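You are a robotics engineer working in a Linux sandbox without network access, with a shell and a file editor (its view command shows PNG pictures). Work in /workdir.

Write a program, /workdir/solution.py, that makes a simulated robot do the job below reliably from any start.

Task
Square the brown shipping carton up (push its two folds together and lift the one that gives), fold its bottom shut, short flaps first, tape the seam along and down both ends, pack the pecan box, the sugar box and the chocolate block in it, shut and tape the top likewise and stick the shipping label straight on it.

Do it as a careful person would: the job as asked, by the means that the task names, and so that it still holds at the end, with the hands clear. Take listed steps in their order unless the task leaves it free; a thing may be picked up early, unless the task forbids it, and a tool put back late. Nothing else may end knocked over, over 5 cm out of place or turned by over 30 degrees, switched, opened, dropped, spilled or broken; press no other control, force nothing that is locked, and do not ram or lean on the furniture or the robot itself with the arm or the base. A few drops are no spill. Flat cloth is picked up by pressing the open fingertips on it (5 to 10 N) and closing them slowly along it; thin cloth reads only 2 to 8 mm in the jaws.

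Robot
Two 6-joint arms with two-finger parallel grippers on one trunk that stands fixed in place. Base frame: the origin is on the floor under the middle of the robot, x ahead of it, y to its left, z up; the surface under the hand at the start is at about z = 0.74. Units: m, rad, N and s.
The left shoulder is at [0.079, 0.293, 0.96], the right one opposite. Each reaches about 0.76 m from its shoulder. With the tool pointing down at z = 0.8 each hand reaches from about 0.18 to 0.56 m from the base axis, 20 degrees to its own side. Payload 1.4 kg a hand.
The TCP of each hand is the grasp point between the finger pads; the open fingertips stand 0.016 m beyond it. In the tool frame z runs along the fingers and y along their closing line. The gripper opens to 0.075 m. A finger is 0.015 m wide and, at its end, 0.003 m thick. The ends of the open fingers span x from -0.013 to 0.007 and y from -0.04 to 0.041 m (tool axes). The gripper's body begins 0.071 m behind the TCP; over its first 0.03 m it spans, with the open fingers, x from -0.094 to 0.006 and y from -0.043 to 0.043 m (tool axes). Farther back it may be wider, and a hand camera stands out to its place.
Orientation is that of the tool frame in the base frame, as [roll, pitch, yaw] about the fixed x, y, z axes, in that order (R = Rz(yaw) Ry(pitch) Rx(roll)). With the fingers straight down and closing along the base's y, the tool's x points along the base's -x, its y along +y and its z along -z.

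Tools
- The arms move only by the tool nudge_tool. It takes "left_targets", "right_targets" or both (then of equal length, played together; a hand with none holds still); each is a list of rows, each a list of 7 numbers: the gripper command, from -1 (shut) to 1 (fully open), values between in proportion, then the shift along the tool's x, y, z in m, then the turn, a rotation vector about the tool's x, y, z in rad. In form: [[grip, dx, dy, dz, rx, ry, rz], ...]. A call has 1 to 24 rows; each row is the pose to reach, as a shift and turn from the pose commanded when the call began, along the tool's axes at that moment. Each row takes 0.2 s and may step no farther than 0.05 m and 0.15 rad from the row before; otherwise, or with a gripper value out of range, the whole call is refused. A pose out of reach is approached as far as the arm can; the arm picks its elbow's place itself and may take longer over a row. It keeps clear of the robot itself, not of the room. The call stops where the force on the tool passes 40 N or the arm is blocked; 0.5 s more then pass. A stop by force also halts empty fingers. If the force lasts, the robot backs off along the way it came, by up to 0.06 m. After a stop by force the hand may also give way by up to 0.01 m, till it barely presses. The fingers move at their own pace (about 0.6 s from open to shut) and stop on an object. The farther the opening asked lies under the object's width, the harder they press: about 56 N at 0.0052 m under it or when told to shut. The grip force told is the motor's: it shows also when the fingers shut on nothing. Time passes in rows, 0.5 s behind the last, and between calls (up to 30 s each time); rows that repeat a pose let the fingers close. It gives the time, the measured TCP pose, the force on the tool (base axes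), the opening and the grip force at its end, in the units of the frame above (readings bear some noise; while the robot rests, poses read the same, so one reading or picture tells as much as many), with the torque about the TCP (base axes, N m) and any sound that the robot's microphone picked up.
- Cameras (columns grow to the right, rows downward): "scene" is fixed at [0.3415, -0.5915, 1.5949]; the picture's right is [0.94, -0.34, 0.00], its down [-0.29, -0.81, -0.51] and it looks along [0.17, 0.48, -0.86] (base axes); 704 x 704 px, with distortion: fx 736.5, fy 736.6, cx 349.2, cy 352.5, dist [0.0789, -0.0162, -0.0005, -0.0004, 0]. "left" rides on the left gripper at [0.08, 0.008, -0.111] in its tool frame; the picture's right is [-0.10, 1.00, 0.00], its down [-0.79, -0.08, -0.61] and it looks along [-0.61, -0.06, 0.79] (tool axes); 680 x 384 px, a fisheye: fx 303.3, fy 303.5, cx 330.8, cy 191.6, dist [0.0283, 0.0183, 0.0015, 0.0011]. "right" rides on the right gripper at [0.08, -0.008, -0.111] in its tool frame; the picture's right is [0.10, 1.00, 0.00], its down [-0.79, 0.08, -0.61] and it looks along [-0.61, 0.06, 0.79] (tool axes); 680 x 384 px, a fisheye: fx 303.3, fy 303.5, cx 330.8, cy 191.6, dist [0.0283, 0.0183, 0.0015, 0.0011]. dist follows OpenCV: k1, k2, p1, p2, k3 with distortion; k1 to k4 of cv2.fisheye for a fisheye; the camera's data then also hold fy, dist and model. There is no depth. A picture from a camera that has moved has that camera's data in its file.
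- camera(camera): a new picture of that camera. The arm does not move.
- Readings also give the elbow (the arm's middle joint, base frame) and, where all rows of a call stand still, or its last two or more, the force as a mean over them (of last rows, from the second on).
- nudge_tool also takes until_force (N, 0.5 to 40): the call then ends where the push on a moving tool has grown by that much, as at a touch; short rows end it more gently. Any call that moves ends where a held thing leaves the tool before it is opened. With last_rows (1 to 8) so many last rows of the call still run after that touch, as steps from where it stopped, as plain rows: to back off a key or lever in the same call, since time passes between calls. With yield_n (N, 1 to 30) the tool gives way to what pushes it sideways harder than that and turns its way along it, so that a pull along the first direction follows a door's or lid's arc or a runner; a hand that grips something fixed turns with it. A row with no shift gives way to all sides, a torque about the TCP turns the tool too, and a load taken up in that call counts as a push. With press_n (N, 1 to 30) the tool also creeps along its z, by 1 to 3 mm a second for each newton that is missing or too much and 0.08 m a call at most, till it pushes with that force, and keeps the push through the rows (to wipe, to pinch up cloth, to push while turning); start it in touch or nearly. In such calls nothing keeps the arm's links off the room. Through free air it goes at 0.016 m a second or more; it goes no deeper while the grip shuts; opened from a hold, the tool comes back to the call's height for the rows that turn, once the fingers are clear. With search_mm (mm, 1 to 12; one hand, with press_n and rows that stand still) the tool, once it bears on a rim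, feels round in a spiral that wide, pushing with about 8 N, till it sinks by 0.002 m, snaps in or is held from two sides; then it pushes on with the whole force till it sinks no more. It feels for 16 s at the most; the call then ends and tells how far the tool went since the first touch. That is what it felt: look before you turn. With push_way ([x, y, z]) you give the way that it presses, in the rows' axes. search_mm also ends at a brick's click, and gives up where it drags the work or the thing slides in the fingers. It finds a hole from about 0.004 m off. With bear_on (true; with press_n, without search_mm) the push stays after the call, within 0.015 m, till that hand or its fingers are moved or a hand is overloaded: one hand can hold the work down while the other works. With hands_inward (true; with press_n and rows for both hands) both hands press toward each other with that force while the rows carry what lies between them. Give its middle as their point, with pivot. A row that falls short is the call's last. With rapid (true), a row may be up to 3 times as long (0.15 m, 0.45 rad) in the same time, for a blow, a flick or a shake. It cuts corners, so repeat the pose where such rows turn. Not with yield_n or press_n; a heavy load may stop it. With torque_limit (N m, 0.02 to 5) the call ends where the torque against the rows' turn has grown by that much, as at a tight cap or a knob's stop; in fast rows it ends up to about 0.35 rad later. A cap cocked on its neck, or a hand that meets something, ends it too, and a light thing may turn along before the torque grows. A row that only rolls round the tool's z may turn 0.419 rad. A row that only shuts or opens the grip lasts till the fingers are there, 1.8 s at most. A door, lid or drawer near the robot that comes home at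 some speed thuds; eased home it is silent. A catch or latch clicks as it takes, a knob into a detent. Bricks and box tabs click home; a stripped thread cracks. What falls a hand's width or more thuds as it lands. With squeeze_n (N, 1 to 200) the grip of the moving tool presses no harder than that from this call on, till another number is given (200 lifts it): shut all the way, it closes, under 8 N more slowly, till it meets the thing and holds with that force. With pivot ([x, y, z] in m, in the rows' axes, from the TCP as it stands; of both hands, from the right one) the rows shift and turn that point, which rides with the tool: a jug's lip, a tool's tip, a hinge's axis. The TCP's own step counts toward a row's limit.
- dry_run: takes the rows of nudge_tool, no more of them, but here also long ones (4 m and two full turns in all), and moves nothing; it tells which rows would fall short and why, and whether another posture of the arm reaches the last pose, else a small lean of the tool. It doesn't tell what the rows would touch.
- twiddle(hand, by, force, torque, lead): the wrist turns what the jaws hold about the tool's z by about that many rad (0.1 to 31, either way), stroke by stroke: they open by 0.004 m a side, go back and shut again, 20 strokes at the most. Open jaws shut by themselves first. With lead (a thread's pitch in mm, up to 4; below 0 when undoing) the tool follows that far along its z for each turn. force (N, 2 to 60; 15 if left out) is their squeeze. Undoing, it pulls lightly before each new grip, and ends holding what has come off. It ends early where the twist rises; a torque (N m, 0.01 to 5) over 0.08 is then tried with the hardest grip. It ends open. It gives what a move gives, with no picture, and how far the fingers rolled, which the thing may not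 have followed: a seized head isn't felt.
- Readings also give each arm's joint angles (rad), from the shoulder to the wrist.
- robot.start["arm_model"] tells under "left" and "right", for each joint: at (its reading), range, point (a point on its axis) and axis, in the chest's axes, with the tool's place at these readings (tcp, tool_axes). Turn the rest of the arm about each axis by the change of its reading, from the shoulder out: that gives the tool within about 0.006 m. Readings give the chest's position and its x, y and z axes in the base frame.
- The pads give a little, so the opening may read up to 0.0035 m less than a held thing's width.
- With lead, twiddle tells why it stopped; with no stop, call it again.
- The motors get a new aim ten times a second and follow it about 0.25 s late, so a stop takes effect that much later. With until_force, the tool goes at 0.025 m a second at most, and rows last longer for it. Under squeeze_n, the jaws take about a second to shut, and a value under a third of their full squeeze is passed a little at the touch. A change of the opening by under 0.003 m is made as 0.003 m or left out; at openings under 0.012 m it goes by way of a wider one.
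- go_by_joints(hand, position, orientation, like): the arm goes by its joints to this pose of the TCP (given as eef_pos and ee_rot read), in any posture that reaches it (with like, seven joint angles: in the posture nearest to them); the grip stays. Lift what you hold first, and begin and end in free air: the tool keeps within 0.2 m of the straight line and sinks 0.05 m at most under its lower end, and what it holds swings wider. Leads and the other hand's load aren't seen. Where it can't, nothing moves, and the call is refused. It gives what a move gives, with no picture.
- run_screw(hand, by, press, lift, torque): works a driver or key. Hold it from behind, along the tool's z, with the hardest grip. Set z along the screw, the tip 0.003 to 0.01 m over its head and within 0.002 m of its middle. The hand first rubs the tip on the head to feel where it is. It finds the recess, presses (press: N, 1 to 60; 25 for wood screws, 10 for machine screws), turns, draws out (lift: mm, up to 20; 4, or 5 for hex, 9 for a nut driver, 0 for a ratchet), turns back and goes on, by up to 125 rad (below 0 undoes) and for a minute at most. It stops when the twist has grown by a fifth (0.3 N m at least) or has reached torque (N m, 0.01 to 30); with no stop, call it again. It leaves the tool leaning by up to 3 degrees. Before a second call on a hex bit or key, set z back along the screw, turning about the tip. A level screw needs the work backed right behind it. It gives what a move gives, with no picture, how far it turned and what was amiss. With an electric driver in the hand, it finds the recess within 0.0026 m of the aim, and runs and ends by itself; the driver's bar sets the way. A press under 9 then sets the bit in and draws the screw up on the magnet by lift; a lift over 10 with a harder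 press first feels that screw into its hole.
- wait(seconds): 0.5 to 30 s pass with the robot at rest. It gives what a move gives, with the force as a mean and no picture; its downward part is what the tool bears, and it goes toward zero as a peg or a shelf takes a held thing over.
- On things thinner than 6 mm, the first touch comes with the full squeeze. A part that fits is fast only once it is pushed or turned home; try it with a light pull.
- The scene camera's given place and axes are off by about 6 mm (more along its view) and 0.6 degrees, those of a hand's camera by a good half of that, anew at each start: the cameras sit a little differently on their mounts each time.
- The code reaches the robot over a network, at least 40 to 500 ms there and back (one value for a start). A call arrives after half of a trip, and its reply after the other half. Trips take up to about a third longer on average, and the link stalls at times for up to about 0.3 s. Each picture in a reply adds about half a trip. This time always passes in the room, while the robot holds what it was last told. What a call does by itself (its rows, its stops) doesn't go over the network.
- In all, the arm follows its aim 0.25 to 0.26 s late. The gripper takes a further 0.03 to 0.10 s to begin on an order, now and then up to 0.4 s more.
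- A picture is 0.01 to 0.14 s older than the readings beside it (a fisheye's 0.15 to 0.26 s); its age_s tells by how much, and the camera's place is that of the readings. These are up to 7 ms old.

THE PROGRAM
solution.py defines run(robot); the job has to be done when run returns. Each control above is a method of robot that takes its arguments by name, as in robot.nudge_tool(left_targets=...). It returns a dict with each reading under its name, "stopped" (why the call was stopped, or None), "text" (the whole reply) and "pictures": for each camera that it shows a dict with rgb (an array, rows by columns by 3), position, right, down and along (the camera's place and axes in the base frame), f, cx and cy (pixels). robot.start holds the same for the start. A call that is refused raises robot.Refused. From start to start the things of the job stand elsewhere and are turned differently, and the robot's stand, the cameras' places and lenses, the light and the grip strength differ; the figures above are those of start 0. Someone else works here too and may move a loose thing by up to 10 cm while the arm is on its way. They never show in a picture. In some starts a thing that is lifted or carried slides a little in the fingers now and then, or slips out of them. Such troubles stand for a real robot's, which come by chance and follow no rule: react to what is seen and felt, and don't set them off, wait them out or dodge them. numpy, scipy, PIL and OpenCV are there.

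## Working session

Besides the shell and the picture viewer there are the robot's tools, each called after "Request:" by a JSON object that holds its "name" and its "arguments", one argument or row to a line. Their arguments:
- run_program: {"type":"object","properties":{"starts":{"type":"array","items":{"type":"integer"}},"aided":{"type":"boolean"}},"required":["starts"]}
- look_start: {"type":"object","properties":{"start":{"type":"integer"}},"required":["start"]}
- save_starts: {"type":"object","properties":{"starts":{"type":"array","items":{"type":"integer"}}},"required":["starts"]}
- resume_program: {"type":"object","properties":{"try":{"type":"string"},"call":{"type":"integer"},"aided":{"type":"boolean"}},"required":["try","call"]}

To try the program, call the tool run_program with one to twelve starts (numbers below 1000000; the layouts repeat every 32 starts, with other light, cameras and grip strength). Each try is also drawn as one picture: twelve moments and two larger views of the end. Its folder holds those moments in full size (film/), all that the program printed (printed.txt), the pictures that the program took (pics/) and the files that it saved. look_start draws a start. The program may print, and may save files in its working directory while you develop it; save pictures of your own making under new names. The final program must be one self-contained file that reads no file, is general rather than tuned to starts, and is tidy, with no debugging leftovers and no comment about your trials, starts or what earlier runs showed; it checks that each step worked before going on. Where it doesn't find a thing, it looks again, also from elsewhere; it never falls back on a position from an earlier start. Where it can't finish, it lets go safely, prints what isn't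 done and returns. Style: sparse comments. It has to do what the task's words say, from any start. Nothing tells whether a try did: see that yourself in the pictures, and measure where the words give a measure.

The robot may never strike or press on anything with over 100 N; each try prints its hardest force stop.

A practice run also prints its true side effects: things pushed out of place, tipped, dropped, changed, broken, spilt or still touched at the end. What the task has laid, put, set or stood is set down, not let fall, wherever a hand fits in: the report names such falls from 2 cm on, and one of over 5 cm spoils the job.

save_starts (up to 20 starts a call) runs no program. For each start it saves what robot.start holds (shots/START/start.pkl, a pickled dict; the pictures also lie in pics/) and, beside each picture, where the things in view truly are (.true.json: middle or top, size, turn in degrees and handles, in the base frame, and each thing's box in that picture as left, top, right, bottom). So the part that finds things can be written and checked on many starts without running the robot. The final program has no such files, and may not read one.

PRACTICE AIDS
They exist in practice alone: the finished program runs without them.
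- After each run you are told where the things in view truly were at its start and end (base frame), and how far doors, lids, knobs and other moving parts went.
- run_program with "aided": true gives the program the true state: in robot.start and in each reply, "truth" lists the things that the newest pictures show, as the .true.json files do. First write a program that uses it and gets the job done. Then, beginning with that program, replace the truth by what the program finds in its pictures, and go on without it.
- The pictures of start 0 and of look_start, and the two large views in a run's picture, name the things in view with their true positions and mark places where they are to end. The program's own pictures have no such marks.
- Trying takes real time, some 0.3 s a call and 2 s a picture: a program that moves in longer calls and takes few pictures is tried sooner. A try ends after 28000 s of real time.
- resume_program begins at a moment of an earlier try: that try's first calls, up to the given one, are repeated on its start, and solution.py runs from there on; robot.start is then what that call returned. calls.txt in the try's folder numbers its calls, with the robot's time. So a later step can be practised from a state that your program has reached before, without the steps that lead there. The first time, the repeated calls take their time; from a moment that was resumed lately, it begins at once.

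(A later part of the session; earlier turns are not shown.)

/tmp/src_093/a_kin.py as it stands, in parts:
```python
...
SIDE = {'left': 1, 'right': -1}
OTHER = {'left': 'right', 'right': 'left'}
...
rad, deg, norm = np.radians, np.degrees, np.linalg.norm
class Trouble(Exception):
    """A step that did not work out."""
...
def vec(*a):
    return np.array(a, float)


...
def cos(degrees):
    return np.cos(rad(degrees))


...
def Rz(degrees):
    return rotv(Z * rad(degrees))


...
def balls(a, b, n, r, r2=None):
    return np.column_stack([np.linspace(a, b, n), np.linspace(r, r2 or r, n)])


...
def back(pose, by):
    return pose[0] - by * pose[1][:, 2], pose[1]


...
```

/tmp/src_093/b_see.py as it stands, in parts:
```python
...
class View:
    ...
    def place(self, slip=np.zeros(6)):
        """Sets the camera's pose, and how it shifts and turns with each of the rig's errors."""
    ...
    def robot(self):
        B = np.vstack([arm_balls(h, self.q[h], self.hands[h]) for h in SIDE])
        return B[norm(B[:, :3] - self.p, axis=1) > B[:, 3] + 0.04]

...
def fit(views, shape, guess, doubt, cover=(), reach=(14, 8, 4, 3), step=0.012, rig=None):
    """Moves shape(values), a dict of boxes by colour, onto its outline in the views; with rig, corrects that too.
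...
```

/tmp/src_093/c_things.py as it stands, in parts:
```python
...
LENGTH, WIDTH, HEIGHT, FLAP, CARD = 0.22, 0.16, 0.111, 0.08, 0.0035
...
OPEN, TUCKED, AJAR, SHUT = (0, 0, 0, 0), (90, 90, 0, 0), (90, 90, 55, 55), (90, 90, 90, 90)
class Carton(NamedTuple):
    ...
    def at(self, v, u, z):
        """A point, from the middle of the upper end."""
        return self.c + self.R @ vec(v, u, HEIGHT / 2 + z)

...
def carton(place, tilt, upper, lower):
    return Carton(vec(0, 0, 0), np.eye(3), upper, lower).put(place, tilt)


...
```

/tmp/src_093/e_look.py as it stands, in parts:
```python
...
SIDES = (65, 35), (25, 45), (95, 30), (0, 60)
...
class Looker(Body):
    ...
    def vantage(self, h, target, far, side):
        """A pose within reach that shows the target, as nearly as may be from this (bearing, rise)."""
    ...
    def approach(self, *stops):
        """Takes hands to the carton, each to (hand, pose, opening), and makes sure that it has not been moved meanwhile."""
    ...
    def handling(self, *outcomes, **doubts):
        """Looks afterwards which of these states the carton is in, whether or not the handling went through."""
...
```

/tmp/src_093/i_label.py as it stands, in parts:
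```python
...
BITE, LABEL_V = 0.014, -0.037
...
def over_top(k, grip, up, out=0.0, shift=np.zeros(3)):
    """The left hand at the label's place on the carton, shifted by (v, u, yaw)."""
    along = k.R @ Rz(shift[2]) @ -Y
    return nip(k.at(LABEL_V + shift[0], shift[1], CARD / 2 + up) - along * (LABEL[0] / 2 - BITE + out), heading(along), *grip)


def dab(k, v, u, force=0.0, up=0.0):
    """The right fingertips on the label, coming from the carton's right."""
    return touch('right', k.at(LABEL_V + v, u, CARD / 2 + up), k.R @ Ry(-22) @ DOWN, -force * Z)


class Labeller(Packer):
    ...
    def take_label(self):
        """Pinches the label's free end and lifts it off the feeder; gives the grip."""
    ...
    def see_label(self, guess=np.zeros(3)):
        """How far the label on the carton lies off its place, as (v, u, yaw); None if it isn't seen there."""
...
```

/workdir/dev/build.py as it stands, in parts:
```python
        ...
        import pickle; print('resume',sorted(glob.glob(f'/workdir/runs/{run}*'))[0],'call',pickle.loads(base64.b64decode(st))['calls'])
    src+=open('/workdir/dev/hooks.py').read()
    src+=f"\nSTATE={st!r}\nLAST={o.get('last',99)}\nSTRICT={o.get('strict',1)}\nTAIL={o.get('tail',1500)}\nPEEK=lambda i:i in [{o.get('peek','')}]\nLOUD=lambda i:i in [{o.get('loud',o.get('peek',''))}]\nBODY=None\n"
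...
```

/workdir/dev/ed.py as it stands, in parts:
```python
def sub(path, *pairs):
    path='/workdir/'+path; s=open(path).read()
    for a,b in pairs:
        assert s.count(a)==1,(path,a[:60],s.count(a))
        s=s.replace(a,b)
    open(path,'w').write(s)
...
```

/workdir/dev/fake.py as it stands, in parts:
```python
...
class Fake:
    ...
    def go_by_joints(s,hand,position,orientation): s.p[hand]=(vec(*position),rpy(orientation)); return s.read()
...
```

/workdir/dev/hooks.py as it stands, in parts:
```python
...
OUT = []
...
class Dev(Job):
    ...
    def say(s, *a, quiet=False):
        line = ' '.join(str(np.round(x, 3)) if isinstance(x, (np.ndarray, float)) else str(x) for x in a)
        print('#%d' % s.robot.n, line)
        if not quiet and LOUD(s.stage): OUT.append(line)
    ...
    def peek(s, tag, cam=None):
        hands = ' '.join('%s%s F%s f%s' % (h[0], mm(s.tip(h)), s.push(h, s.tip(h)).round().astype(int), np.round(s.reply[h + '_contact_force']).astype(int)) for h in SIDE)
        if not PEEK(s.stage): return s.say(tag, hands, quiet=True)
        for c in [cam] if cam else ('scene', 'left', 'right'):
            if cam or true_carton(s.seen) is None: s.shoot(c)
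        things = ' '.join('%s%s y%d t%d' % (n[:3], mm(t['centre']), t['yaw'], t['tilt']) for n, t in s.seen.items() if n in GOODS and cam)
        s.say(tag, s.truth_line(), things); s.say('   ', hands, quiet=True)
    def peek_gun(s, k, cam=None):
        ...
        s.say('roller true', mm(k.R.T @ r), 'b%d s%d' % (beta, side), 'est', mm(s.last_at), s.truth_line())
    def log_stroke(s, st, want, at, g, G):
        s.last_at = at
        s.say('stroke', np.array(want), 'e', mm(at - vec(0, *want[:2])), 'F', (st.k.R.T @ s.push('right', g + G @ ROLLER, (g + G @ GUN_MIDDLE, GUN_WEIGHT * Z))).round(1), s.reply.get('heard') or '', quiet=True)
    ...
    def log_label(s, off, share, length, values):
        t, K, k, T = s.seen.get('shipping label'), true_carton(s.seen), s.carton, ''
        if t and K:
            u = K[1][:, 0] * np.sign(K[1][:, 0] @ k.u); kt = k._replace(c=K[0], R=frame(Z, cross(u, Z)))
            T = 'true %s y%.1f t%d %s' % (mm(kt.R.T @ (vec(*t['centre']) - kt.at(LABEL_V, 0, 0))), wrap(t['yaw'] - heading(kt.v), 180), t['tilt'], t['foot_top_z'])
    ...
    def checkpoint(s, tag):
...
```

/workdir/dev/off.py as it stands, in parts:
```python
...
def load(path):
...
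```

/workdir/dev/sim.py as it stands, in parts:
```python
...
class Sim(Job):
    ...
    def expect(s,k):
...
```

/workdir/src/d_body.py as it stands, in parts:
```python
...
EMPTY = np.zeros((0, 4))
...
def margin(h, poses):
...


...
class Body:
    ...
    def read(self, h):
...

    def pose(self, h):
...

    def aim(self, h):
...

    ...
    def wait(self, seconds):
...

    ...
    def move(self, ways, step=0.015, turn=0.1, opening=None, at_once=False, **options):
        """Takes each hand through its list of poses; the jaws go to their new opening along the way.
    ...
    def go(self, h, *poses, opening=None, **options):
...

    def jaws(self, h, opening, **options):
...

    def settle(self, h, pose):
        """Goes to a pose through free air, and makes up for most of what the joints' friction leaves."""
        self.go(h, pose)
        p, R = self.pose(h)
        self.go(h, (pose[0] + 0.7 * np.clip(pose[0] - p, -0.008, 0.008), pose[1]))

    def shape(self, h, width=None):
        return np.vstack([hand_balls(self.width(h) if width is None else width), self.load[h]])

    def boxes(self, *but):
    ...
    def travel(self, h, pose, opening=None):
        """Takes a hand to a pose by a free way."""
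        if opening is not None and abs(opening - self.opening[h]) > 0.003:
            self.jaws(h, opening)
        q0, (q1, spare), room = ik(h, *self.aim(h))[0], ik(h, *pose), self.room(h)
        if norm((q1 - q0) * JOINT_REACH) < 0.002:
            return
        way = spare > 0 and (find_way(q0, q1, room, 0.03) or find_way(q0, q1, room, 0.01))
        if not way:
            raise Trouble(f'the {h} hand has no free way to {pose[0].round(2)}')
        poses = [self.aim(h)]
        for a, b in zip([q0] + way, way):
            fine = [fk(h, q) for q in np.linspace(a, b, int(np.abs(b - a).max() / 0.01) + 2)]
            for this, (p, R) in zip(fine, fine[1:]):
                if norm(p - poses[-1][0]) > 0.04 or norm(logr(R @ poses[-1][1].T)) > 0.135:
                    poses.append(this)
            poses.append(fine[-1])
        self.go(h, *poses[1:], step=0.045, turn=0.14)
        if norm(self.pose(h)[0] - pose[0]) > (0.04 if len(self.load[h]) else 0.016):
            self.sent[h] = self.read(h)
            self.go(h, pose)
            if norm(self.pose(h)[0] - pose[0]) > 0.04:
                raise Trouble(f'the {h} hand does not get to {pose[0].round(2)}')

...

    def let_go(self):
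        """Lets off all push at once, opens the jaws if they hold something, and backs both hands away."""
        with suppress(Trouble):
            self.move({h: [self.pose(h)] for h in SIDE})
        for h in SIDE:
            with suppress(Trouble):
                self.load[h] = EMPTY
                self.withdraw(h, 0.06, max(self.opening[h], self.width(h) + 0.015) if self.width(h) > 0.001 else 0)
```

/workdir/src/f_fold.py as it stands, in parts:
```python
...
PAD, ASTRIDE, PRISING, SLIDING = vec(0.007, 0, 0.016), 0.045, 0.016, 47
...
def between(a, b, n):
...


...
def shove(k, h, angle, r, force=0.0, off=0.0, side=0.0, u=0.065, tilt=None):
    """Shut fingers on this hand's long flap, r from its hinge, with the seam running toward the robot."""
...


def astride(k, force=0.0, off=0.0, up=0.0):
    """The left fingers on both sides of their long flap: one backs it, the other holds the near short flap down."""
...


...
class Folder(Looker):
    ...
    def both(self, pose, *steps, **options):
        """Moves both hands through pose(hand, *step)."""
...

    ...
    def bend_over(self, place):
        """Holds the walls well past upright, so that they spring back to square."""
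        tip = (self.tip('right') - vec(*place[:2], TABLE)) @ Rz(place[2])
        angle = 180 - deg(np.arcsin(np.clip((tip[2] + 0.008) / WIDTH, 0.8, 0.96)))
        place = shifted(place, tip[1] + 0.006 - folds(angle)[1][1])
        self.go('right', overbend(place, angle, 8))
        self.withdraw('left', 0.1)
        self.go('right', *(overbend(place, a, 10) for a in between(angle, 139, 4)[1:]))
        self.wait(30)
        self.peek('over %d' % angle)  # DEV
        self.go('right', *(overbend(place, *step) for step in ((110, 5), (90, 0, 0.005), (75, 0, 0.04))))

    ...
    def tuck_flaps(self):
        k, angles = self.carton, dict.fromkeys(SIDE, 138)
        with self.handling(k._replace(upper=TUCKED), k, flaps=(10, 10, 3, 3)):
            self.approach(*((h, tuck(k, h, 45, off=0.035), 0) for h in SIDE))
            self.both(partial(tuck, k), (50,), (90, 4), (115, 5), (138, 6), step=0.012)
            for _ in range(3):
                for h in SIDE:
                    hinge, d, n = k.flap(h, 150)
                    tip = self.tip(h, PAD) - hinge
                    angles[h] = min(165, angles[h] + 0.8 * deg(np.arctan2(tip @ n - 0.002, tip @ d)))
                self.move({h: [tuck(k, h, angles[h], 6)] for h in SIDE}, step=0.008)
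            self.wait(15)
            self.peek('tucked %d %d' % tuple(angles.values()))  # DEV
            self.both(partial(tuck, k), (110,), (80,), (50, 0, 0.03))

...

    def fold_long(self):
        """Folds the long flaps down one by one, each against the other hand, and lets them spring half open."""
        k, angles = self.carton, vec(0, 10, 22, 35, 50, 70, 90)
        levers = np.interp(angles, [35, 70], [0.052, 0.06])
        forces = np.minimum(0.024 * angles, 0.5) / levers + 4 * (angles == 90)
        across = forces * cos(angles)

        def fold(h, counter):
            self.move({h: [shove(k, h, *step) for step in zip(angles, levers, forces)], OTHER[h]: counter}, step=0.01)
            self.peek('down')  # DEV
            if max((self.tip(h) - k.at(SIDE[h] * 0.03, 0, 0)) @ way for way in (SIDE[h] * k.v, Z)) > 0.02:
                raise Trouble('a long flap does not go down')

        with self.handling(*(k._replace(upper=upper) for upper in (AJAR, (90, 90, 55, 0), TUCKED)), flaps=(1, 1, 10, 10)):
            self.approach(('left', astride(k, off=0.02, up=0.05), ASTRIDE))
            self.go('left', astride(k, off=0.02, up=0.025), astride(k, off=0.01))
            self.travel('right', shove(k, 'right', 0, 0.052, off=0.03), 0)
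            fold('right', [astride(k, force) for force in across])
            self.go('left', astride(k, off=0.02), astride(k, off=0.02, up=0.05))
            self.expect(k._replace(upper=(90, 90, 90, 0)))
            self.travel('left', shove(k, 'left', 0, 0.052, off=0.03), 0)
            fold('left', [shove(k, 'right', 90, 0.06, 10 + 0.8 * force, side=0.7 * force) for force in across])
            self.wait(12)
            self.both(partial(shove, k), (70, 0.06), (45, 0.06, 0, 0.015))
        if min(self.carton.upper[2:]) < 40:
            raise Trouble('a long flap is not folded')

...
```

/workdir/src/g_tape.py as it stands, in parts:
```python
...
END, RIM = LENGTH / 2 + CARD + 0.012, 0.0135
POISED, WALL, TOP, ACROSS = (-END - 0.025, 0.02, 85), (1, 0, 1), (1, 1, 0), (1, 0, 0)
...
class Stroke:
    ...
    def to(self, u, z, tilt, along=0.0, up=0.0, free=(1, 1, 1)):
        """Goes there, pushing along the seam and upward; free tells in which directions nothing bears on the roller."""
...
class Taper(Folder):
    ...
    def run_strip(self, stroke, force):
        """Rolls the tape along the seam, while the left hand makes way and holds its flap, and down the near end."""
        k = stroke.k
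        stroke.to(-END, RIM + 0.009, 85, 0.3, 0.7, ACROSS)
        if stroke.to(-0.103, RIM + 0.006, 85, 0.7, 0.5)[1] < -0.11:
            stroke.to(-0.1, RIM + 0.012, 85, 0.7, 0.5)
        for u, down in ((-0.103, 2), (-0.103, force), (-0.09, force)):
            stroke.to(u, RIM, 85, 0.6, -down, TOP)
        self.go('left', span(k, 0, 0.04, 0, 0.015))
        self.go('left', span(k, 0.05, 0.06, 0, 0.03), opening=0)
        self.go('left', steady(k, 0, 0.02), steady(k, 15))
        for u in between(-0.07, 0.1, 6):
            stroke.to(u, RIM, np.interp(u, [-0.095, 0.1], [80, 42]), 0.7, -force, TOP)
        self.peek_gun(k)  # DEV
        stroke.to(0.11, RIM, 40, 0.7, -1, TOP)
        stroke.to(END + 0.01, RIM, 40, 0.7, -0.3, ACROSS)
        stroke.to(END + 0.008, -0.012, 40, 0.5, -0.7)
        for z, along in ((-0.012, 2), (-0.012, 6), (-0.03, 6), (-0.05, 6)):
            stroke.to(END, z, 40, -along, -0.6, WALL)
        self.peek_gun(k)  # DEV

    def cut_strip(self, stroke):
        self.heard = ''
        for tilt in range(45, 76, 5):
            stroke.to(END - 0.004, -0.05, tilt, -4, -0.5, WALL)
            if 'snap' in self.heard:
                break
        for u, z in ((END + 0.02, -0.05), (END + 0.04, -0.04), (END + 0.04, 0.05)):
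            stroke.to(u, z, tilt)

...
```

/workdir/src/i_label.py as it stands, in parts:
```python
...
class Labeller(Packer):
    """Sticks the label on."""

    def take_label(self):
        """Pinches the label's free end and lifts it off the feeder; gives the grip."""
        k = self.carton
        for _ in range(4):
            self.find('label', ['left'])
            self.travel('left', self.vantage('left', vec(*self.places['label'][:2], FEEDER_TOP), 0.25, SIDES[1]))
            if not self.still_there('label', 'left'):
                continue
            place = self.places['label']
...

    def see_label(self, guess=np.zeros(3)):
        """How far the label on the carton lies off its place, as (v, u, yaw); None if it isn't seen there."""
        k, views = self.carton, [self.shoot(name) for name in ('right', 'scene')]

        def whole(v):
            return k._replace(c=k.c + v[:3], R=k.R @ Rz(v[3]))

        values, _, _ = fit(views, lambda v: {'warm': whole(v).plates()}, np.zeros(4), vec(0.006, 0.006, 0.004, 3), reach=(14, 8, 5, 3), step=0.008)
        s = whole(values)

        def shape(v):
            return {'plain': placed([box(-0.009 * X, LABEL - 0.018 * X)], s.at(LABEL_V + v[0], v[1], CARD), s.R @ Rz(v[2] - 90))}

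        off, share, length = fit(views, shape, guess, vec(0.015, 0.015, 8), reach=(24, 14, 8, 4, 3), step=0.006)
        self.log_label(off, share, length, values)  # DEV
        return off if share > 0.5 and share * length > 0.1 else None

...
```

```bash
cd /workdir; python3 - <<'E'
exec(open('/workdir/dev/ed.py').read())
between('src/d_body.py',"        if norm(self.pose(h)[0] - pose[0]) > (0.04 if len(self.load[h])","    def let_go(",'''        self.arrive(h, 0.04 if len(self.load[h]) else 0.016)

    def arrive(self, h, within):
        """Lets the arm come to rest; if it stays off its aim, that is given to it anew."""
        def off():
            return norm(self.read(h)[0] - self.sent[h][0])

        if off() > within / 2:
            self.log_off(h, off())  # DEV
            self.wait(0.5)
        if off() > within:
            self.log_off(h, off(), True)  # DEV
            with suppress(self.robot.Refused):
                self.reply = self.robot.go_by_joints(hand=h, position=self.sent[h][0].tolist(), like=list(self.reply[h + '_joint angles']),
                                                     orientation=Rotation.from_matrix(self.sent[h][1]).as_euler('xyz').tolist())
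            self.log_off(h, off(), True)  # DEV
            if self.reply['stopped']:
                self.sent = {h: self.read(h) for h in SIDE}
            if self.reply['stopped'] or off() > 0.04:
                raise Trouble(f'the {h} hand does not get to its place')

    def withdraw(self, h, by=0.05, opening=None, aside=np.zeros(3)):
        """Lets off the push and backs the hand away along its fingers."""
        if opening is not None:
            self.go(h, self.pose(h))
            self.jaws(h, opening)
        p, R = self.pose(h)
        ends = (back((p + share * aside, R), share * by) for share in (1, 0.75, 0.5))
        self.go(h, next((end for end in ends if margin(h, [end]) > 0), (p, R)), step=0.02)

''')
between('src/d_body.py',"    def settle(","    def shape(",'''    def settle(self, h, pose):
        """Goes to a pose through free air, and makes up for most of what the joints' friction leaves."""
        self.go(h, pose)
        for _ in range(2):
            short = pose[0] - self.pose(h)[0]
            if norm(short) > 0.002:
                self.go(h, (self.aim(h)[0] + 0.7 * np.clip(short, -0.008, 0.008), pose[1]))

''')
sub('src/f_fold.py',("self.withdraw('left', 0.1)","self.withdraw('left', 0.1, aside=0.055 * Rz(place[2]) @ Y)"),("self.wait(30)","self.wait(15)"))
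between('src/f_fold.py',"    def fold_long(","        if min(self.carton.upper[2:]) < 40:",'''    def shove_flap(self, h, counter):
        """Pushes a long flap a little ahead of where it has got to, and harder while it does not follow."""
        k, s, angle, extra = self.carton, SIDE[h], 0, 0
        self.move({h: [shove(k, h, 0, 0.052)], OTHER[h]: [counter(0)]}, step=0.01)
        for _ in range(12):
            tip = (self.tip(h) - k.at(s * (WIDTH + CARD) / 2, 0, 0)) @ k.R
            if angle == 90 and -s * tip[0] > 0.04 and tip[2] < 0.015:
                return
            reached = min(angle + 5, deg(np.arctan2(-s * tip[0], tip[2])))
            extra = min(5, extra + 2.5) if reached < angle - 14 else extra * (reached < 55)
            self.say('shoved', angle, reached, norm(tip[[0, 2]]), extra, quiet=True)  # DEV
            if extra: self.peek('stiff')  # DEV
            angle = 90 if reached > 62 else reached + 20
            lever = np.interp(angle, [35, 70], [0.055, 0.06])
            force = min(0.024 * angle, 0.5) / lever + 4 * (angle == 90) + extra
            self.move({h: [shove(k, h, angle, lever, force)], OTHER[h]: [counter(force * cos(angle))]}, step=0.01)
        raise Trouble('a long flap does not go down')

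    def fold_long(self):
        """Folds the long flaps down one by one, each against the other hand, and lets them spring half open."""
        k = self.carton
        with self.handling(*(k._replace(upper=upper) for upper in (AJAR, (90, 90, 55, 0), TUCKED)), flaps=(1, 1, 10, 10)):
            self.approach(('left', astride(k, off=0.02, up=0.05), ASTRIDE))
            self.go('left', astride(k, off=0.02, up=0.025), astride(k, off=0.01))
            self.travel('right', shove(k, 'right', 0, 0.052, off=0.03), 0)
            self.shove_flap('right', partial(astride, k))
            self.go('left', astride(k, off=0.02), astride(k, off=0.02, up=0.05))
            self.expect(k._replace(upper=(90, 90, 90, 0)))
            self.travel('left', shove(k, 'left', 0, 0.052, off=0.03), 0)
            self.shove_flap('left', lambda force: shove(k, 'right', 90, 0.06, 10 + 0.8 * force, side=0.7 * force))
            self.wait(12)
            self.both(partial(shove, k), (70, 0.06), (45, 0.06, 0, 0.015))
''')
sub('src/g_tape.py',("""        for u in between(-0.07, 0.1, 6):
            stroke.to(u, RIM, np.interp(u, [-0.095, 0.1], [80, 42]), 0.7, -force, TOP)
        self.peek_gun(k)  # DEV
        stroke.to(0.11, RIM, 40, 0.7, -1, TOP)
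""","""        felt = [stroke.to(u, RIM, np.interp(u, [-0.095, 0.1], [80, 42]), 0.7, -force, TOP)[2] for u in between(-0.07, 0.1, 6)]
        self.peek_gun(k)  # DEV
        stroke.to(0.11, RIM, 40, 0.7, -1, TOP)
        stroke.k = k._replace(c=k.c + np.clip(felt[-1] - RIM, -0.012, 0.008) * Z)
"""),
("""        stroke.to(END + 0.008, -0.012, 40, 0.5, -0.7)
        for z, along in ((-0.012, 2), (-0.012, 6), (-0.03, 6), (-0.05, 6)):""","""        stroke.to(END + 0.008, -0.011, 40, 0.5, -0.7)
        for z, along in ((-0.011, 2), (-0.012, 6), (-0.03, 6), (-0.048, 6)):"""),
("stroke.to(END - 0.004, -0.05, tilt","stroke.to(END - 0.004, -0.048, tilt"),("((END + 0.02, -0.05), (END + 0.04","((END + 0.02, -0.048), (END + 0.04"))
between('src/i_label.py',"        off, share, length = fit(views, shape, guess",None,'''        fits = [fit(views, shape, guess + v * X, vec(0.015, 0.015, 8), reach=(24, 14, 8, 4, 3), step=0.006) for v in (0, -0.03, 0.03)]
        off, share, length = max(fits, key=lambda found: found[1] * found[2])
        self.log_label(off, share, length, values)  # DEV
        return off if share > 0.5 and share * length > 0.1 else None

    def press_label(self, off, spots):
        k, spots = self.carton, off[:2] + spots
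        self.travel('right', dab(k, *spots[0], up=0.04), 0)
        self.go('right', *(dab(k, *spot, *step) for spot in spots for step in ((0, 0.012), (0, 0.003), (3, 0), (6, 0), (0, 0.012))),
                dab(k, *spots[-1], up=0.04), step=0.01)

    def lay_label(self, grip):
        """Lays the label on the carton, turns it straight while it still slides, tacks it down and lets go of it."""
        k, shift = self.carton, np.zeros(3)
        self.load['left'] = balls([0, 0, 0.02], [0, 0, 0.1], 4, 0.045)
        self.travel('left', over_top(k, grip, 0.1, -0.02))
        self.load['left'] = EMPTY
        self.travel('right', self.vantage('right', k.at(LABEL_V, -0.01, 0), 0.26, (95, 55)), 0.075)
        try:
            self.go('left', *(over_top(k, grip, *step) for step in ((0.06, -0.02), (0.03, -0.006), (0.006, 0))), step=0.008)
            for _ in range(5):
                off = self.see_label()
                if off is None:
                    return
                if norm(off / (0.005, 0.012, 1.5)) < 1:
                    break
                shift = np.clip(shift - 0.8 * off, -vec(0.03, 0.03, 15), vec(0.03, 0.03, 15))
                self.go('left', over_top(k, grip, 0.018, 0, shift), over_top(k, grip, 0.006, 0, shift), step=0.005)
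            self.checkpoint('laid')  # DEV
            self.press_label(off, [(0, u) for u in (-0.045, -0.022, 0)])
        finally:
            self.label_grip, self.label_laid = None, True
            self.go('left', over_top(k, grip, 0.009, 0, shift), opening=0.012)
            self.go('left', over_top(k, grip, 0.009, 0.03, shift), over_top(k, grip, 0.05, 0.08, shift), step=0.008)

    def check_label(self):
        self.travel('left', self.vantage('left', self.carton.c, 0.45, SIDES[0]))
        self.travel('right', self.vantage('right', self.carton.at(LABEL_V, 0, 0), 0.3, (95, 55)), 0.075)
        off = self.see_label()
        if off is None:
            self.label_laid = False
            raise Trouble('the label has not come onto the carton')
        return off

    def label(self):
        if not self.label_laid:
            self.label_grip = self.label_grip or self.take_label()
            self.lay_label(self.label_grip)
        self.press_label(self.check_label(), [(v, u) for u in (0, -0.022, -0.045, 0.022, 0.045) for v in (0, -0.026, 0.026)])
        if abs(self.check_label()[2]) > 5:
            print('The label does not lie straight.')


''')
sub('src/i_label.py',('''    """Sticks the label on."""
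''','''    """Sticks the label on."""
    label_grip, label_laid = None, False
'''),("def see_label(self, guess=np.zeros(3)):","def see_label(self):"),("guess + v * X","v * X"))
sub('dev/hooks.py',("    def log_stroke(","""    def log_off(s, h, off, loud=False):
        print('#%d off %s %d%s' % (s.robot.n, h, off * 1e3, ' !' * loud))
        if loud: OUT.append('OFF %s %d' % (h[0], off * 1e3))
    def log_stroke("""))
E
cat dev/sim.py | head -70; cat dev/all.sh
```

```text
"""Kinematic stand-in: sim.py starts... ; prints troubles, least clearances and joint margins per stage"""
import sys,inspect,traceback,os
exec(open('/workdir/dev/lib.py').read())
L=pickle.load(open('/workdir/dev/layouts.pkl','rb'))
class Fake:
    class Refused(Exception): pass
    def __init__(s,st):
        s.r={k:v for k,v in st.items() if k!='pictures'}; s.start=dict(s.r); s.n=0; s.rows=0
    def nudge_tool(s,**kw):
        s.n+=1; s.r['stopped']=None; s.r['heard']='rip snap'
        for h in SIDE:
            rows=kw.get(h+'_targets')
            if not rows: continue
            A=np.vstack([np.zeros(7),rows]); assert 1<=len(rows)<=24
            assert norm(np.diff(A[:,1:4],axis=0),axis=1).max()<=0.05
            assert max(norm(logr(rotv(a).T@rotv(b))) for a,b in zip(A[:,4:],A[1:,4:]))<=0.15
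            p,R=vec(*s.r[h+'_eef_pos']),rpy(s.r[h+'_ee_rot'])
            s.r[h+'_eef_pos']=p+R@A[-1,1:4]; s.r[h+'_ee_rot']=Rotation.from_matrix(R@rotv(A[-1,4:])).as_euler('xyz'); s.r[h+'_width']=(A[-1,0]+1)*0.0375
        s.rows+=len(A)-1
        return dict(s.r)
    def wait(s,seconds): s.n+=1; return dict(s.r)
def caller(skip=('move','go','both','jaws','settle','step','caller','withdraw','to','rows')):
    f=sys._getframe()
    while f.f_code.co_name in skip: f=f.f_back
    return '%s:%d'%(f.f_code.co_name,f.f_lineno) if f.f_code.co_name!='travel' else 'travel<%s:%d'%(f.f_back.f_code.co_name,f.f_back.f_lineno)
class Sim(Job):
    pics=0
    def say(s,*a,**k):
        if LOUD: print('   ',*[np.round(x,3) if isinstance(x,(np.ndarray,float)) else x for x in a])
    def peek(s,*a): pass
    log_match=log_carton=log_stroke=checkpoint=peek_gun=peek
    def skip(s,i): s.stage=i; return i>LAST
    def failed(s,name,t): s.notes.append('FAIL[%d] %s @%s'%(s.stage,t,' '.join('%s:%d'%(f.name,f.lineno) for f in traceback.extract_tb(t.__traceback__)[1:5]))); raise StopIteration
    def shoot(s,name): s.pics+=1
    def calibrate(s):
        for n,p in s.true.items(): s.note(n,p)
    def match(s,name,views,guess): s.note(name,guess); return guess
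    def seek(s,name,views): return s.places[name]
    def match_carton(s,views,k,**kw): return k.put(k.place),1
    def gun_in_hand(s,grip): return grip
    def sight_roller(s,k,grip): return k
    def taped(s): return True
    def see_label(s,*a): return np.zeros(3)
    def push_folds(s,pose,place,*steps,**o): s.both(pose,*((place,*st) for st in steps),**o); return 0
    def tip(s,h,*a):
        return s.carton.at(SIDE[h]*0.03,0,0) if sys._getframe(1).f_code.co_name in('fold','<genexpr>') else super().tip(h,*a)
    def drag_flat(s):
        goal=s.flat_spot(s.places['flat carton']); old=s.find
        seen=[]
        def find(name,*a):
            if seen: s.note(name,goal)
            seen.append(1); return old(name,*a)
        s.find=find; r=super().drag_flat(); s.find=old; return r
    def jaws(s,h,opening,**o):
        super().jaws(h,opening,**o); f=sys._getframe(1)
        if opening==0 and 'squeeze_n' in o: s.reply[h+'_width']=s.robot.r[h+'_width']=f.f_locals.get('width',0.003*(s.stage<11))
    def move(s,ways,step=0.015,turn=0.1,**kw):
        rows=s.rows(ways,step,turn); who=caller()
        if not who.startswith('travel'):
          n=len(next(iter(rows.values())))
          for i in range(0,n,2) if n>1 else [0]:
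            B={}
            for h in SIDE:
                q,m=ik(h,*(rows[h][i] if h in rows else s.aim(h))); B[h]=arm_balls(h,q,s.shape(h))
                if h not in rows: continue
                if m<0.0: s.worst(who,h[0]+' limit',m*100)
                for name,boxes in {**s.world,'trunk':TRUNK}.items():
                    b=B[h][:len(s.shape(h))] if name=='trunk' else B[h]
                    if name in('carton','flat carton','table') or (name==sys._getframe(2).f_locals.get('name')): continue
                    if name=='tape gun' and who.split(':')[0] in('close_in','let_gun_go','shift_gun'): continue
export OMP_NUM_THREADS=1 OPENBLAS_NUM_THREADS=1; (python3 dev/sim.py $(seq 0 15) "$@" > /tmp/s1.txt &  python3 dev/sim.py $(seq 16 31) "$@" > /tmp/s2.txt; wait); cat /tmp/s1.txt /tmp/s2.txt | grep '^[0-9]' | sed 's/calls.*s  *\[/[/; /calls.*s *$/d' | cut -c1-420
```

```bash
cd /workdir; ls; wc -l src/*.py dev/*.py; cat dev/sim.py
```

```text
dev
pics
runs
shots
solution.py
src
start0
   217 src/a_kin.py
   276 src/b_see.py
   136 src/c_things.py
   242 src/d_body.py
   168 src/e_look.py
   401 src/f_fold.py
   332 src/g_tape.py
   135 src/h_pack.py
   124 src/i_label.py
    42 src/x_job.py
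    70 dev/aid.py
    14 dev/b1.py
    33 dev/b2.py
    16 dev/b3.py
    29 dev/b4.py
    20 dev/b5.py
    17 dev/b6.py
   160 dev/box.py
    14 dev/build.py
    51 dev/cam.py
    27 dev/e1.py
    50 dev/e10.py
    42 dev/e11.py
    36 dev/e12.py
    19 dev/e13.py
    47 dev/e14.py
    50 dev/e15.py
    57 dev/e16.py
    13 dev/e17.py
    22 dev/e18.py
    14 dev/e19.py
    19 dev/e2.py
    22 dev/e20.py
    17 dev/e21.py
    20 dev/e22.py
    23 dev/e23.py
    17 dev/e24.py
    54 dev/e25.py
    31 dev/e26.py
    84 dev/e27.py
    13 dev/e28.py
    35 dev/e3.py
    15 dev/e4.py
    38 dev/e5.py
    37 dev/e6.py
    59 dev/e7.py
     3 dev/e8.py
    26 dev/e9.py
     8 dev/ed.py
    36 dev/fake.py
     9 dev/gz.py
   136 dev/hooks.py
    17 dev/jumps.py
    80 dev/kin.py
    51 dev/lib.py
    16 dev/lib0.py
    12 dev/log.py
     8 dev/mk.py
    22 dev/mont.py
   105 dev/mot.py
    28 dev/off.py
    10 dev/pic.py
    19 dev/pk.py
   102 dev/plan.py
    88 dev/sim.py
    33 dev/tp.py
  4167 total
"""Kinematic stand-in: sim.py starts... ; prints troubles, least clearances and joint margins per stage"""
import sys,inspect,traceback,os
exec(open('/workdir/dev/lib.py').read())
L=pickle.load(open('/workdir/dev/layouts.pkl','rb'))
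class Fake:
    class Refused(Exception): pass
    def __init__(s,st):
        s.r={k:v for k,v in st.items() if k!='pictures'}; s.start=dict(s.r); s.n=0; s.rows=0
    def nudge_tool(s,**kw):
        s.n+=1; s.r['stopped']=None; s.r['heard']='rip snap'
        for h in SIDE:
            rows=kw.get(h+'_targets')
            if not rows: continue
            A=np.vstack([np.zeros(7),rows]); assert 1<=len(rows)<=24
            assert norm(np.diff(A[:,1:4],axis=0),axis=1).max()<=0.05
            assert max(norm(logr(rotv(a).T@rotv(b))) for a,b in zip(A[:,4:],A[1:,4:]))<=0.15
            p,R=vec(*s.r[h+'_eef_pos']),rpy(s.r[h+'_ee_rot'])
            s.r[h+'_eef_pos']=p+R@A[-1,1:4]; s.r[h+'_ee_rot']=Rotation.from_matrix(R@rotv(A[-1,4:])).as_euler('xyz'); s.r[h+'_width']=(A[-1,0]+1)*0.0375
        s.rows+=len(A)-1
        return dict(s.r)
    def wait(s,seconds): s.n+=1; return dict(s.r)
def caller(skip=('move','go','both','jaws','settle','step','caller','withdraw','to','rows')):
    f=sys._getframe()
    while f.f_code.co_name in skip: f=f.f_back
    return '%s:%d'%(f.f_code.co_name,f.f_lineno) if f.f_code.co_name!='travel' else 'travel<%s:%d'%(f.f_back.f_code.co_name,f.f_back.f_lineno)
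class Sim(Job):
    pics=0
    def say(s,*a,**k):
        if LOUD: print('   ',*[np.round(x,3) if isinstance(x,(np.ndarray,float)) else x for x in a])
    def peek(s,*a): pass
    log_match=log_carton=log_stroke=checkpoint=peek_gun=peek
    def skip(s,i): s.stage=i; return i>LAST
    def failed(s,name,t): s.notes.append('FAIL[%d] %s @%s'%(s.stage,t,' '.join('%s:%d'%(f.name,f.lineno) for f in traceback.extract_tb(t.__traceback__)[1:5]))); raise StopIteration
    def shoot(s,name): s.pics+=1
    def calibrate(s):
        for n,p in s.true.items(): s.note(n,p)
    def match(s,name,views,guess): s.note(name,guess); return guess
    def seek(s,name,views): return s.places[name]
    def match_carton(s,views,k,**kw): return k.put(k.place),1
    def gun_in_hand(s,grip): return grip
    def sight_roller(s,k,grip): return k
    def taped(s): return True
    def see_label(s,*a): return np.zeros(3)
    def push_folds(s,pose,place,*steps,**o): s.both(pose,*((place,*st) for st in steps),**o); return 0
    def tip(s,h,*a):
        return s.carton.at(SIDE[h]*0.03,0,0) if sys._getframe(1).f_code.co_name in('fold','<genexpr>') else super().tip(h,*a)
    def drag_flat(s):
        goal=s.flat_spot(s.places['flat carton']); old=s.find
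        seen=[]
        def find(name,*a):
            if seen: s.note(name,goal)
            seen.append(1); return old(name,*a)
        s.find=find; r=super().drag_flat(); s.find=old; return r
    def jaws(s,h,opening,**o):
        super().jaws(h,opening,**o); f=sys._getframe(1)
        if opening==0 and 'squeeze_n' in o: s.reply[h+'_width']=s.robot.r[h+'_width']=f.f_locals.get('width',0.003*(s.stage<11))
    def move(s,ways,step=0.015,turn=0.1,**kw):
        rows=s.rows(ways,step,turn); who=caller()
        if not who.startswith('travel'):
          n=len(next(iter(rows.values())))
          for i in range(0,n,2) if n>1 else [0]:
            B={}
            for h in SIDE:
                q,m=ik(h,*(rows[h][i] if h in rows else s.aim(h))); B[h]=arm_balls(h,q,s.shape(h))
                if h not in rows: continue
                if m<0.0: s.worst(who,h[0]+' limit',m*100)
                for name,boxes in {**s.world,'trunk':TRUNK}.items():
                    b=B[h][:len(s.shape(h))] if name=='trunk' else B[h]
                    if name in('carton','flat carton','table') or (name==sys._getframe(2).f_locals.get('name')): continue
                    if name=='tape gun' and who.split(':')[0] in('close_in','let_gun_go','shift_gun'): continue
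                    d=(distance(boxes,b[:,:3])-b[:,3]).min()
                    if d<0: s.worst(who,h[0]+' '+name,d*1e3)
            d=apart(*B.values())
            if d<0.0: s.worst(who,'arms',d*1e3)
        return super().move(ways,step,turn,**kw)
    def worst(s,who,what,d): key='[%d]%s %s'%(s.stage,who.split(':')[0] if not LOUD else who,what); s.bad[key]=min(s.bad.get(key,0),d)
    def expect(s,k):
        super().expect(k); P=lattice(k.plates(),0.02)
        for name,boxes in s.world.items():
            if name not in('carton','table') and (d:=distance(boxes,P).min())<0: s.worst(caller(('expect','caller','see_carton')),'carton in '+name,d*1e3)
if os.path.exists('/workdir/dev/sim_extra.py'): exec(open('/workdir/dev/sim_extra.py').read())
o=dict(a.split('=') for a in sys.argv[1:] if '=' in a); LAST=int(o.get('last',99)); LOUD=int(o.get('loud',0))
for n in [int(a) for a in sys.argv[1:] if '=' not in a] or range(32):
    job=Sim(Fake(pickle.load(open(f'/workdir/shots/{n}/start.pkl','rb')))); job.true=L[n]; job.notes=[]; job.bad={}; t=time.time()
    try: job.work()
    except StopIteration: pass
    except Exception: job.notes.append(traceback.format_exc()[-700:])
    print(n,'calls %d rows %d pics %d %.0fs'%(job.robot.n,job.robot.rows,job.pics,time.time()-t),'; '.join('%s %d'%x for x in job.bad.items() if x[1]<=-1),*job.notes,flush=True)
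```

```bash
cd /workdir; cat src/d_body.py
```

```text
# ---------------------------------------------------------------- moving

EMPTY = np.zeros((0, 4))
FRICTION = vec(0.3, 0.5, 0.5, 0.06, 0.04, 0.04)
JOINT_REACH = vec(0.45, 0.45, 0.35, 0.25, 0.2, 0.1)


class Slipped(Trouble):
    """What a hand held has left it."""


def margin(h, poses):
    return min(ik(h, *pose)[1] for pose in poses)


def choose(options, cost, worth, enough):
    """The option of the most worth less cost; its worth is the least of the figures that worth(option) gives, and enough at most."""
    best, most = None, -np.inf
    for price, option in sorted(((cost(option), option) for option in options), key=lambda pair: pair[0]):
        if enough - price <= most:
            break
        value = enough
        for figure in worth(option):
            value = min(value, figure)
            if value - price <= most:
                break
        else:
            best, most = option, value - price
    choose.most = most  # DEV
    return best


def find_way(q0, q1, room, want):
    """Joint angles by which to pass from q0 to q1 so that room(q) stays over want, or over what the ends have."""
    ends = [(q, room(q) - 0.003) for q in (q0, q1)]

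    def span(a, b):
        return norm((a - b) * JOINT_REACH)

    def free(a, b):
        n = int(span(a, b) / 0.015) + 1
        between = (a + (b - a) * i / n for i in sorted(range(1, n + 1), key=lambda i: -(i & -i)))
        return all(room(q) > min(want, *(gap + 0.15 * span(q, end) for end, gap in ends)) for q in between)

    if free(q0, q1):
        return [q1]
    rng, trees = np.random.default_rng(0), [[[q0]], [[q1]]]
    for turn in range(1500):
        this, that = trees[turn % 2], trees[1 - turn % 2]
        aim = np.clip(q0 + (q1 - q0) * rng.random() + rng.normal(size=6) * 0.45, LOW + 0.15, HIGH - 0.15)
        branch = min(this, key=lambda way: span(way[-1], aim))
        q = branch[-1] + (aim - branch[-1]) * min(1, rng.choice([0.04, 0.15]) / span(branch[-1], aim))
        if q[2] < 0.45 or not free(branch[-1], q):
            continue
        this.append(branch + [q])
        rest = min(that, key=lambda way: span(way[-1], q))
        if free(q, rest[-1]):
            way, short, i = (this[-1] + rest[::-1])[::1 - 2 * (turn % 2)], [], 0
            while i < len(way) - 1:
                i = next(j for j in range(len(way) - 1, i, -1) if j == i + 1 or free(way[i], way[j]))
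                short.append(way[i])
            return short
    return None


class Body:
    """Moves the arms in true poses, round what is known to be in the way."""

    def __init__(self, robot):
        self.robot, self.rig, self.reply, self.heard = robot, Rig(), robot.start, ''
        self.sent = {h: self.read(h) for h in SIDE}
        self.opening = {h: self.width(h) for h in SIDE}
        self.load = dict.fromkeys(SIDE, EMPTY)
        self.world = {'table': [box([0.77, 0, TABLE - 0.05], [1.2, 2, 0.1])]}

    def read(self, h):
        return vec(*self.reply[h + '_eef_pos']), Rotation.from_euler('xyz', self.reply[h + '_ee_rot']).as_matrix()

    def pose(self, h):
        return fk(h, self.rig.joints(h, self.read(h)))

    def aim(self, h):
        return fk(h, self.rig.joints(h, self.sent[h]))

    def tip(self, h, at=TIP):
        p, R = self.pose(h)
        return p + R @ at

    def width(self, h):
        return self.reply[h + '_width']

    def push(self, h, point, *known):
        """The force that the arm exerts at this point, from how far its joints trail their aim."""
        q = ik(h, *self.read(h))[0]
        spare = (ik(h, *self.sent[h])[0] - q) * STIFFNESS - sum(torques(h, q, *load) for load in known)
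        return np.linalg.lstsq(np.column_stack([torques(h, q, point, e) / FRICTION for e in np.eye(3)]), spare / FRICTION, rcond=None)[0]

    def wait(self, seconds):
        self.reply = self.robot.wait(seconds=seconds)

    def rows(self, ways, step, turn):
        """The poses of both hands in steps, as the robot has to read them."""
        rows, at = {h: [] for h in ways}, {h: self.aim(h) for h in ways}
        for i in range(max(map(len, ways.values()))):
            to = {h: way[min(i, len(way) - 1)] for h, way in ways.items()}
            spin = {h: logr(to[h][1] @ at[h][1].T) for h in ways}
            n = int(max(max(norm(to[h][0] - at[h][0]) / step, norm(spin[h]) / turn) for h in ways) - 1e-6) + 1
            for h, (p, R) in at.items():
                poses = [(p + (to[h][0] - p) * t, rotv(spin[h] * t) @ R) for t in np.arange(1, n + 1) / n]
                if margin(h, poses) < -0.12:
                    raise Trouble(f'the {h} hand cannot reach {to[h][0].round(2)}')
                rows[h] += [self.rig.reading(h, pose) for pose in poses]
            at = to
        return rows

    def move(self, ways, step=0.015, turn=0.1, opening=None, at_once=False, **options):
        """Takes each hand through its list of poses; the jaws go to their new opening along the way.

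        A hard push has to pass within one call (at_once): an arm that ends a call far behind its aim counts as blocked.
        """
        rows, before = self.rows(ways, step, turn), dict(self.opening)
        total = max(map(len, rows.values()))
        if at_once and total > 24 and step < 0.04:
            return self.move(ways, 1.1 * step, min(0.14, 1.1 * turn), opening, at_once, **options)
        for part in np.array_split(np.arange(total), -(-total // 24)):
            targets = {}
            for h in ways:
                (p, R), widths = self.sent[h], np.linspace(before[h], (opening or before).get(h, before[h]), total + 1)[1:]
                targets[h + '_targets'] = [vec(np.clip(widths[i] / 0.0375 - 1, -1, 1), *R.T @ (rows[h][i][0] - p),
                                               *logr(R.T @ rows[h][i][1])).tolist() for i in part]
                self.opening[h] = widths[part[-1]]
            self.reply = self.robot.nudge_tool(**targets, **options)
            self.heard += str(self.reply.get('heard') or '')
            self.sent.update({h: rows[h][part[-1]] for h in ways})
            why = self.reply['stopped'] or next((text for key, text in self.reply.items() if 'out of reach' in key), None)
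            if why:
                idle = {h: [self.aim(h)] for h in SIDE if h not in ways and self.reply['stopped']}
                self.sent = {h: self.read(h) if h in ways or h in idle else self.sent[h] for h in SIDE}
                if any(norm(self.aim(h)[0] - way[0][0]) > 0.01 for h, way in idle.items()):
                    self.move({**{h: [self.aim(h)] for h in ways}, **idle})
                if 'left the tool' in str(why):
                    self.load = dict.fromkeys(SIDE, EMPTY)
                    raise Slipped(why)
                raise Trouble(why)

    def go(self, h, *poses, opening=None, **options):
        self.move({h: poses}, opening=None if opening is None else {h: opening}, **options)

    def jaws(self, h, opening, **options):
        self.go(h, self.aim(h), opening=opening, **options)

    def settle(self, h, pose):
        """Goes to a pose through free air, and makes up for most of what the joints' friction leaves."""
        self.go(h, pose)
        for _ in range(2):
            short = pose[0] - self.pose(h)[0]
            if norm(short) > 0.002:
                self.go(h, (self.aim(h)[0] + 0.7 * np.clip(short, -0.008, 0.008), pose[1]))

    def shape(self, h, width=None):
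        return np.vstack([hand_balls(self.width(h) if width is None else width), self.load[h]])

    def boxes(self, *but):
        return [b for name, boxes in self.world.items() if name not in but for b in boxes]

    def room(self, h, but=(), width=None, alone=False):
        """A function of the joint angles: how far this arm stays from everything else."""
        hand, boxes, o = self.shape(h, width), self.boxes(*but), OTHER[h]
        other = arm_balls(o, ik(o, *self.pose(o))[0], self.shape(o))

        def gap(q):
            B = arm_balls(h, q, hand)
            trunk = (distance(TRUNK, B[:len(hand), :3]) - B[:len(hand), 3]).min()
            return min((distance(boxes, B[:, :3]) - B[:, 3]).min(), 1 if alone else apart(B, other), trunk, 5 * trunk)
        return gap

    def ease(self, h, poses, but=(), width=None):
        """One figure, in m, for how well poses keep off things and off the joints' limits."""
        solved = [ik(h, *pose) for pose in poses]
        least = 0.1 * (min(m for _, m in solved) - 0.03)
        if least < 0:
            return least - 0.05
        room = self.room(h, but, width, alone=True)
        return min(least, *(room(q) for q, _ in solved))

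    def travel(self, h, pose, opening=None):
        """Takes a hand to a pose by a free way."""
        if opening is not None and abs(opening - self.opening[h]) > 0.003:
            self.jaws(h, opening)
        q0, (q1, spare), room = ik(h, *self.aim(h))[0], ik(h, *pose), self.room(h)
        if norm((q1 - q0) * JOINT_REACH) < 0.002:
            return
        way = spare > 0 and (find_way(q0, q1, room, 0.03) or find_way(q0, q1, room, 0.01))
        if not way:
            raise Trouble(f'the {h} hand has no free way to {pose[0].round(2)}')
        poses = [self.aim(h)]
        for a, b in zip([q0] + way, way):
            fine = [fk(h, q) for q in np.linspace(a, b, int(np.abs(b - a).max() / 0.01) + 2)]
            for this, (p, R) in zip(fine, fine[1:]):
                if norm(p - poses[-1][0]) > 0.04 or norm(logr(R @ poses[-1][1].T)) > 0.135:
                    poses.append(this)
            poses.append(fine[-1])
        self.go(h, *poses[1:], step=0.045, turn=0.14)
        self.arrive(h, 0.04 if len(self.load[h]) else 0.016)

    def arrive(self, h, within):
        """Lets the arm come to rest; if it stays off its aim, that is given to it anew."""
        def off():
            return norm(self.read(h)[0] - self.sent[h][0])

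        if off() > within / 2:
            self.log_off(h, off())  # DEV
            self.wait(0.5)
        if off() > within:
            self.log_off(h, off(), True)  # DEV
            with suppress(self.robot.Refused):
                self.reply = self.robot.go_by_joints(hand=h, position=self.sent[h][0].tolist(), like=list(self.reply[h + '_joint angles']),
                                                     orientation=Rotation.from_matrix(self.sent[h][1]).as_euler('xyz').tolist())
            self.log_off(h, off(), True)  # DEV
            if self.reply['stopped']:
                self.sent = {h: self.read(h) for h in SIDE}
            if self.reply['stopped'] or off() > 0.04:
                raise Trouble(f'the {h} hand does not get to its place')

    def withdraw(self, h, by=0.05, opening=None, aside=np.zeros(3)):
        """Lets off the push and backs the hand away along its fingers."""
        if opening is not None:
            self.go(h, self.pose(h))
            self.jaws(h, opening)
        p, R = self.pose(h)
        ends = (back((p + share * aside, R), share * by) for share in (1, 0.75, 0.5))
        self.go(h, next((end for end in ends if margin(h, [end]) > 0), (p, R)), step=0.02)

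    def let_go(self):
        """Lets off all push at once, opens the jaws if they hold something, and backs both hands away."""
        with suppress(Trouble):
            self.move({h: [self.pose(h)] for h in SIDE})
        for h in SIDE:
            with suppress(Trouble):
                self.load[h] = EMPTY
                self.withdraw(h, 0.06, max(self.opening[h], self.width(h) + 0.015) if self.width(h) > 0.001 else 0)
```

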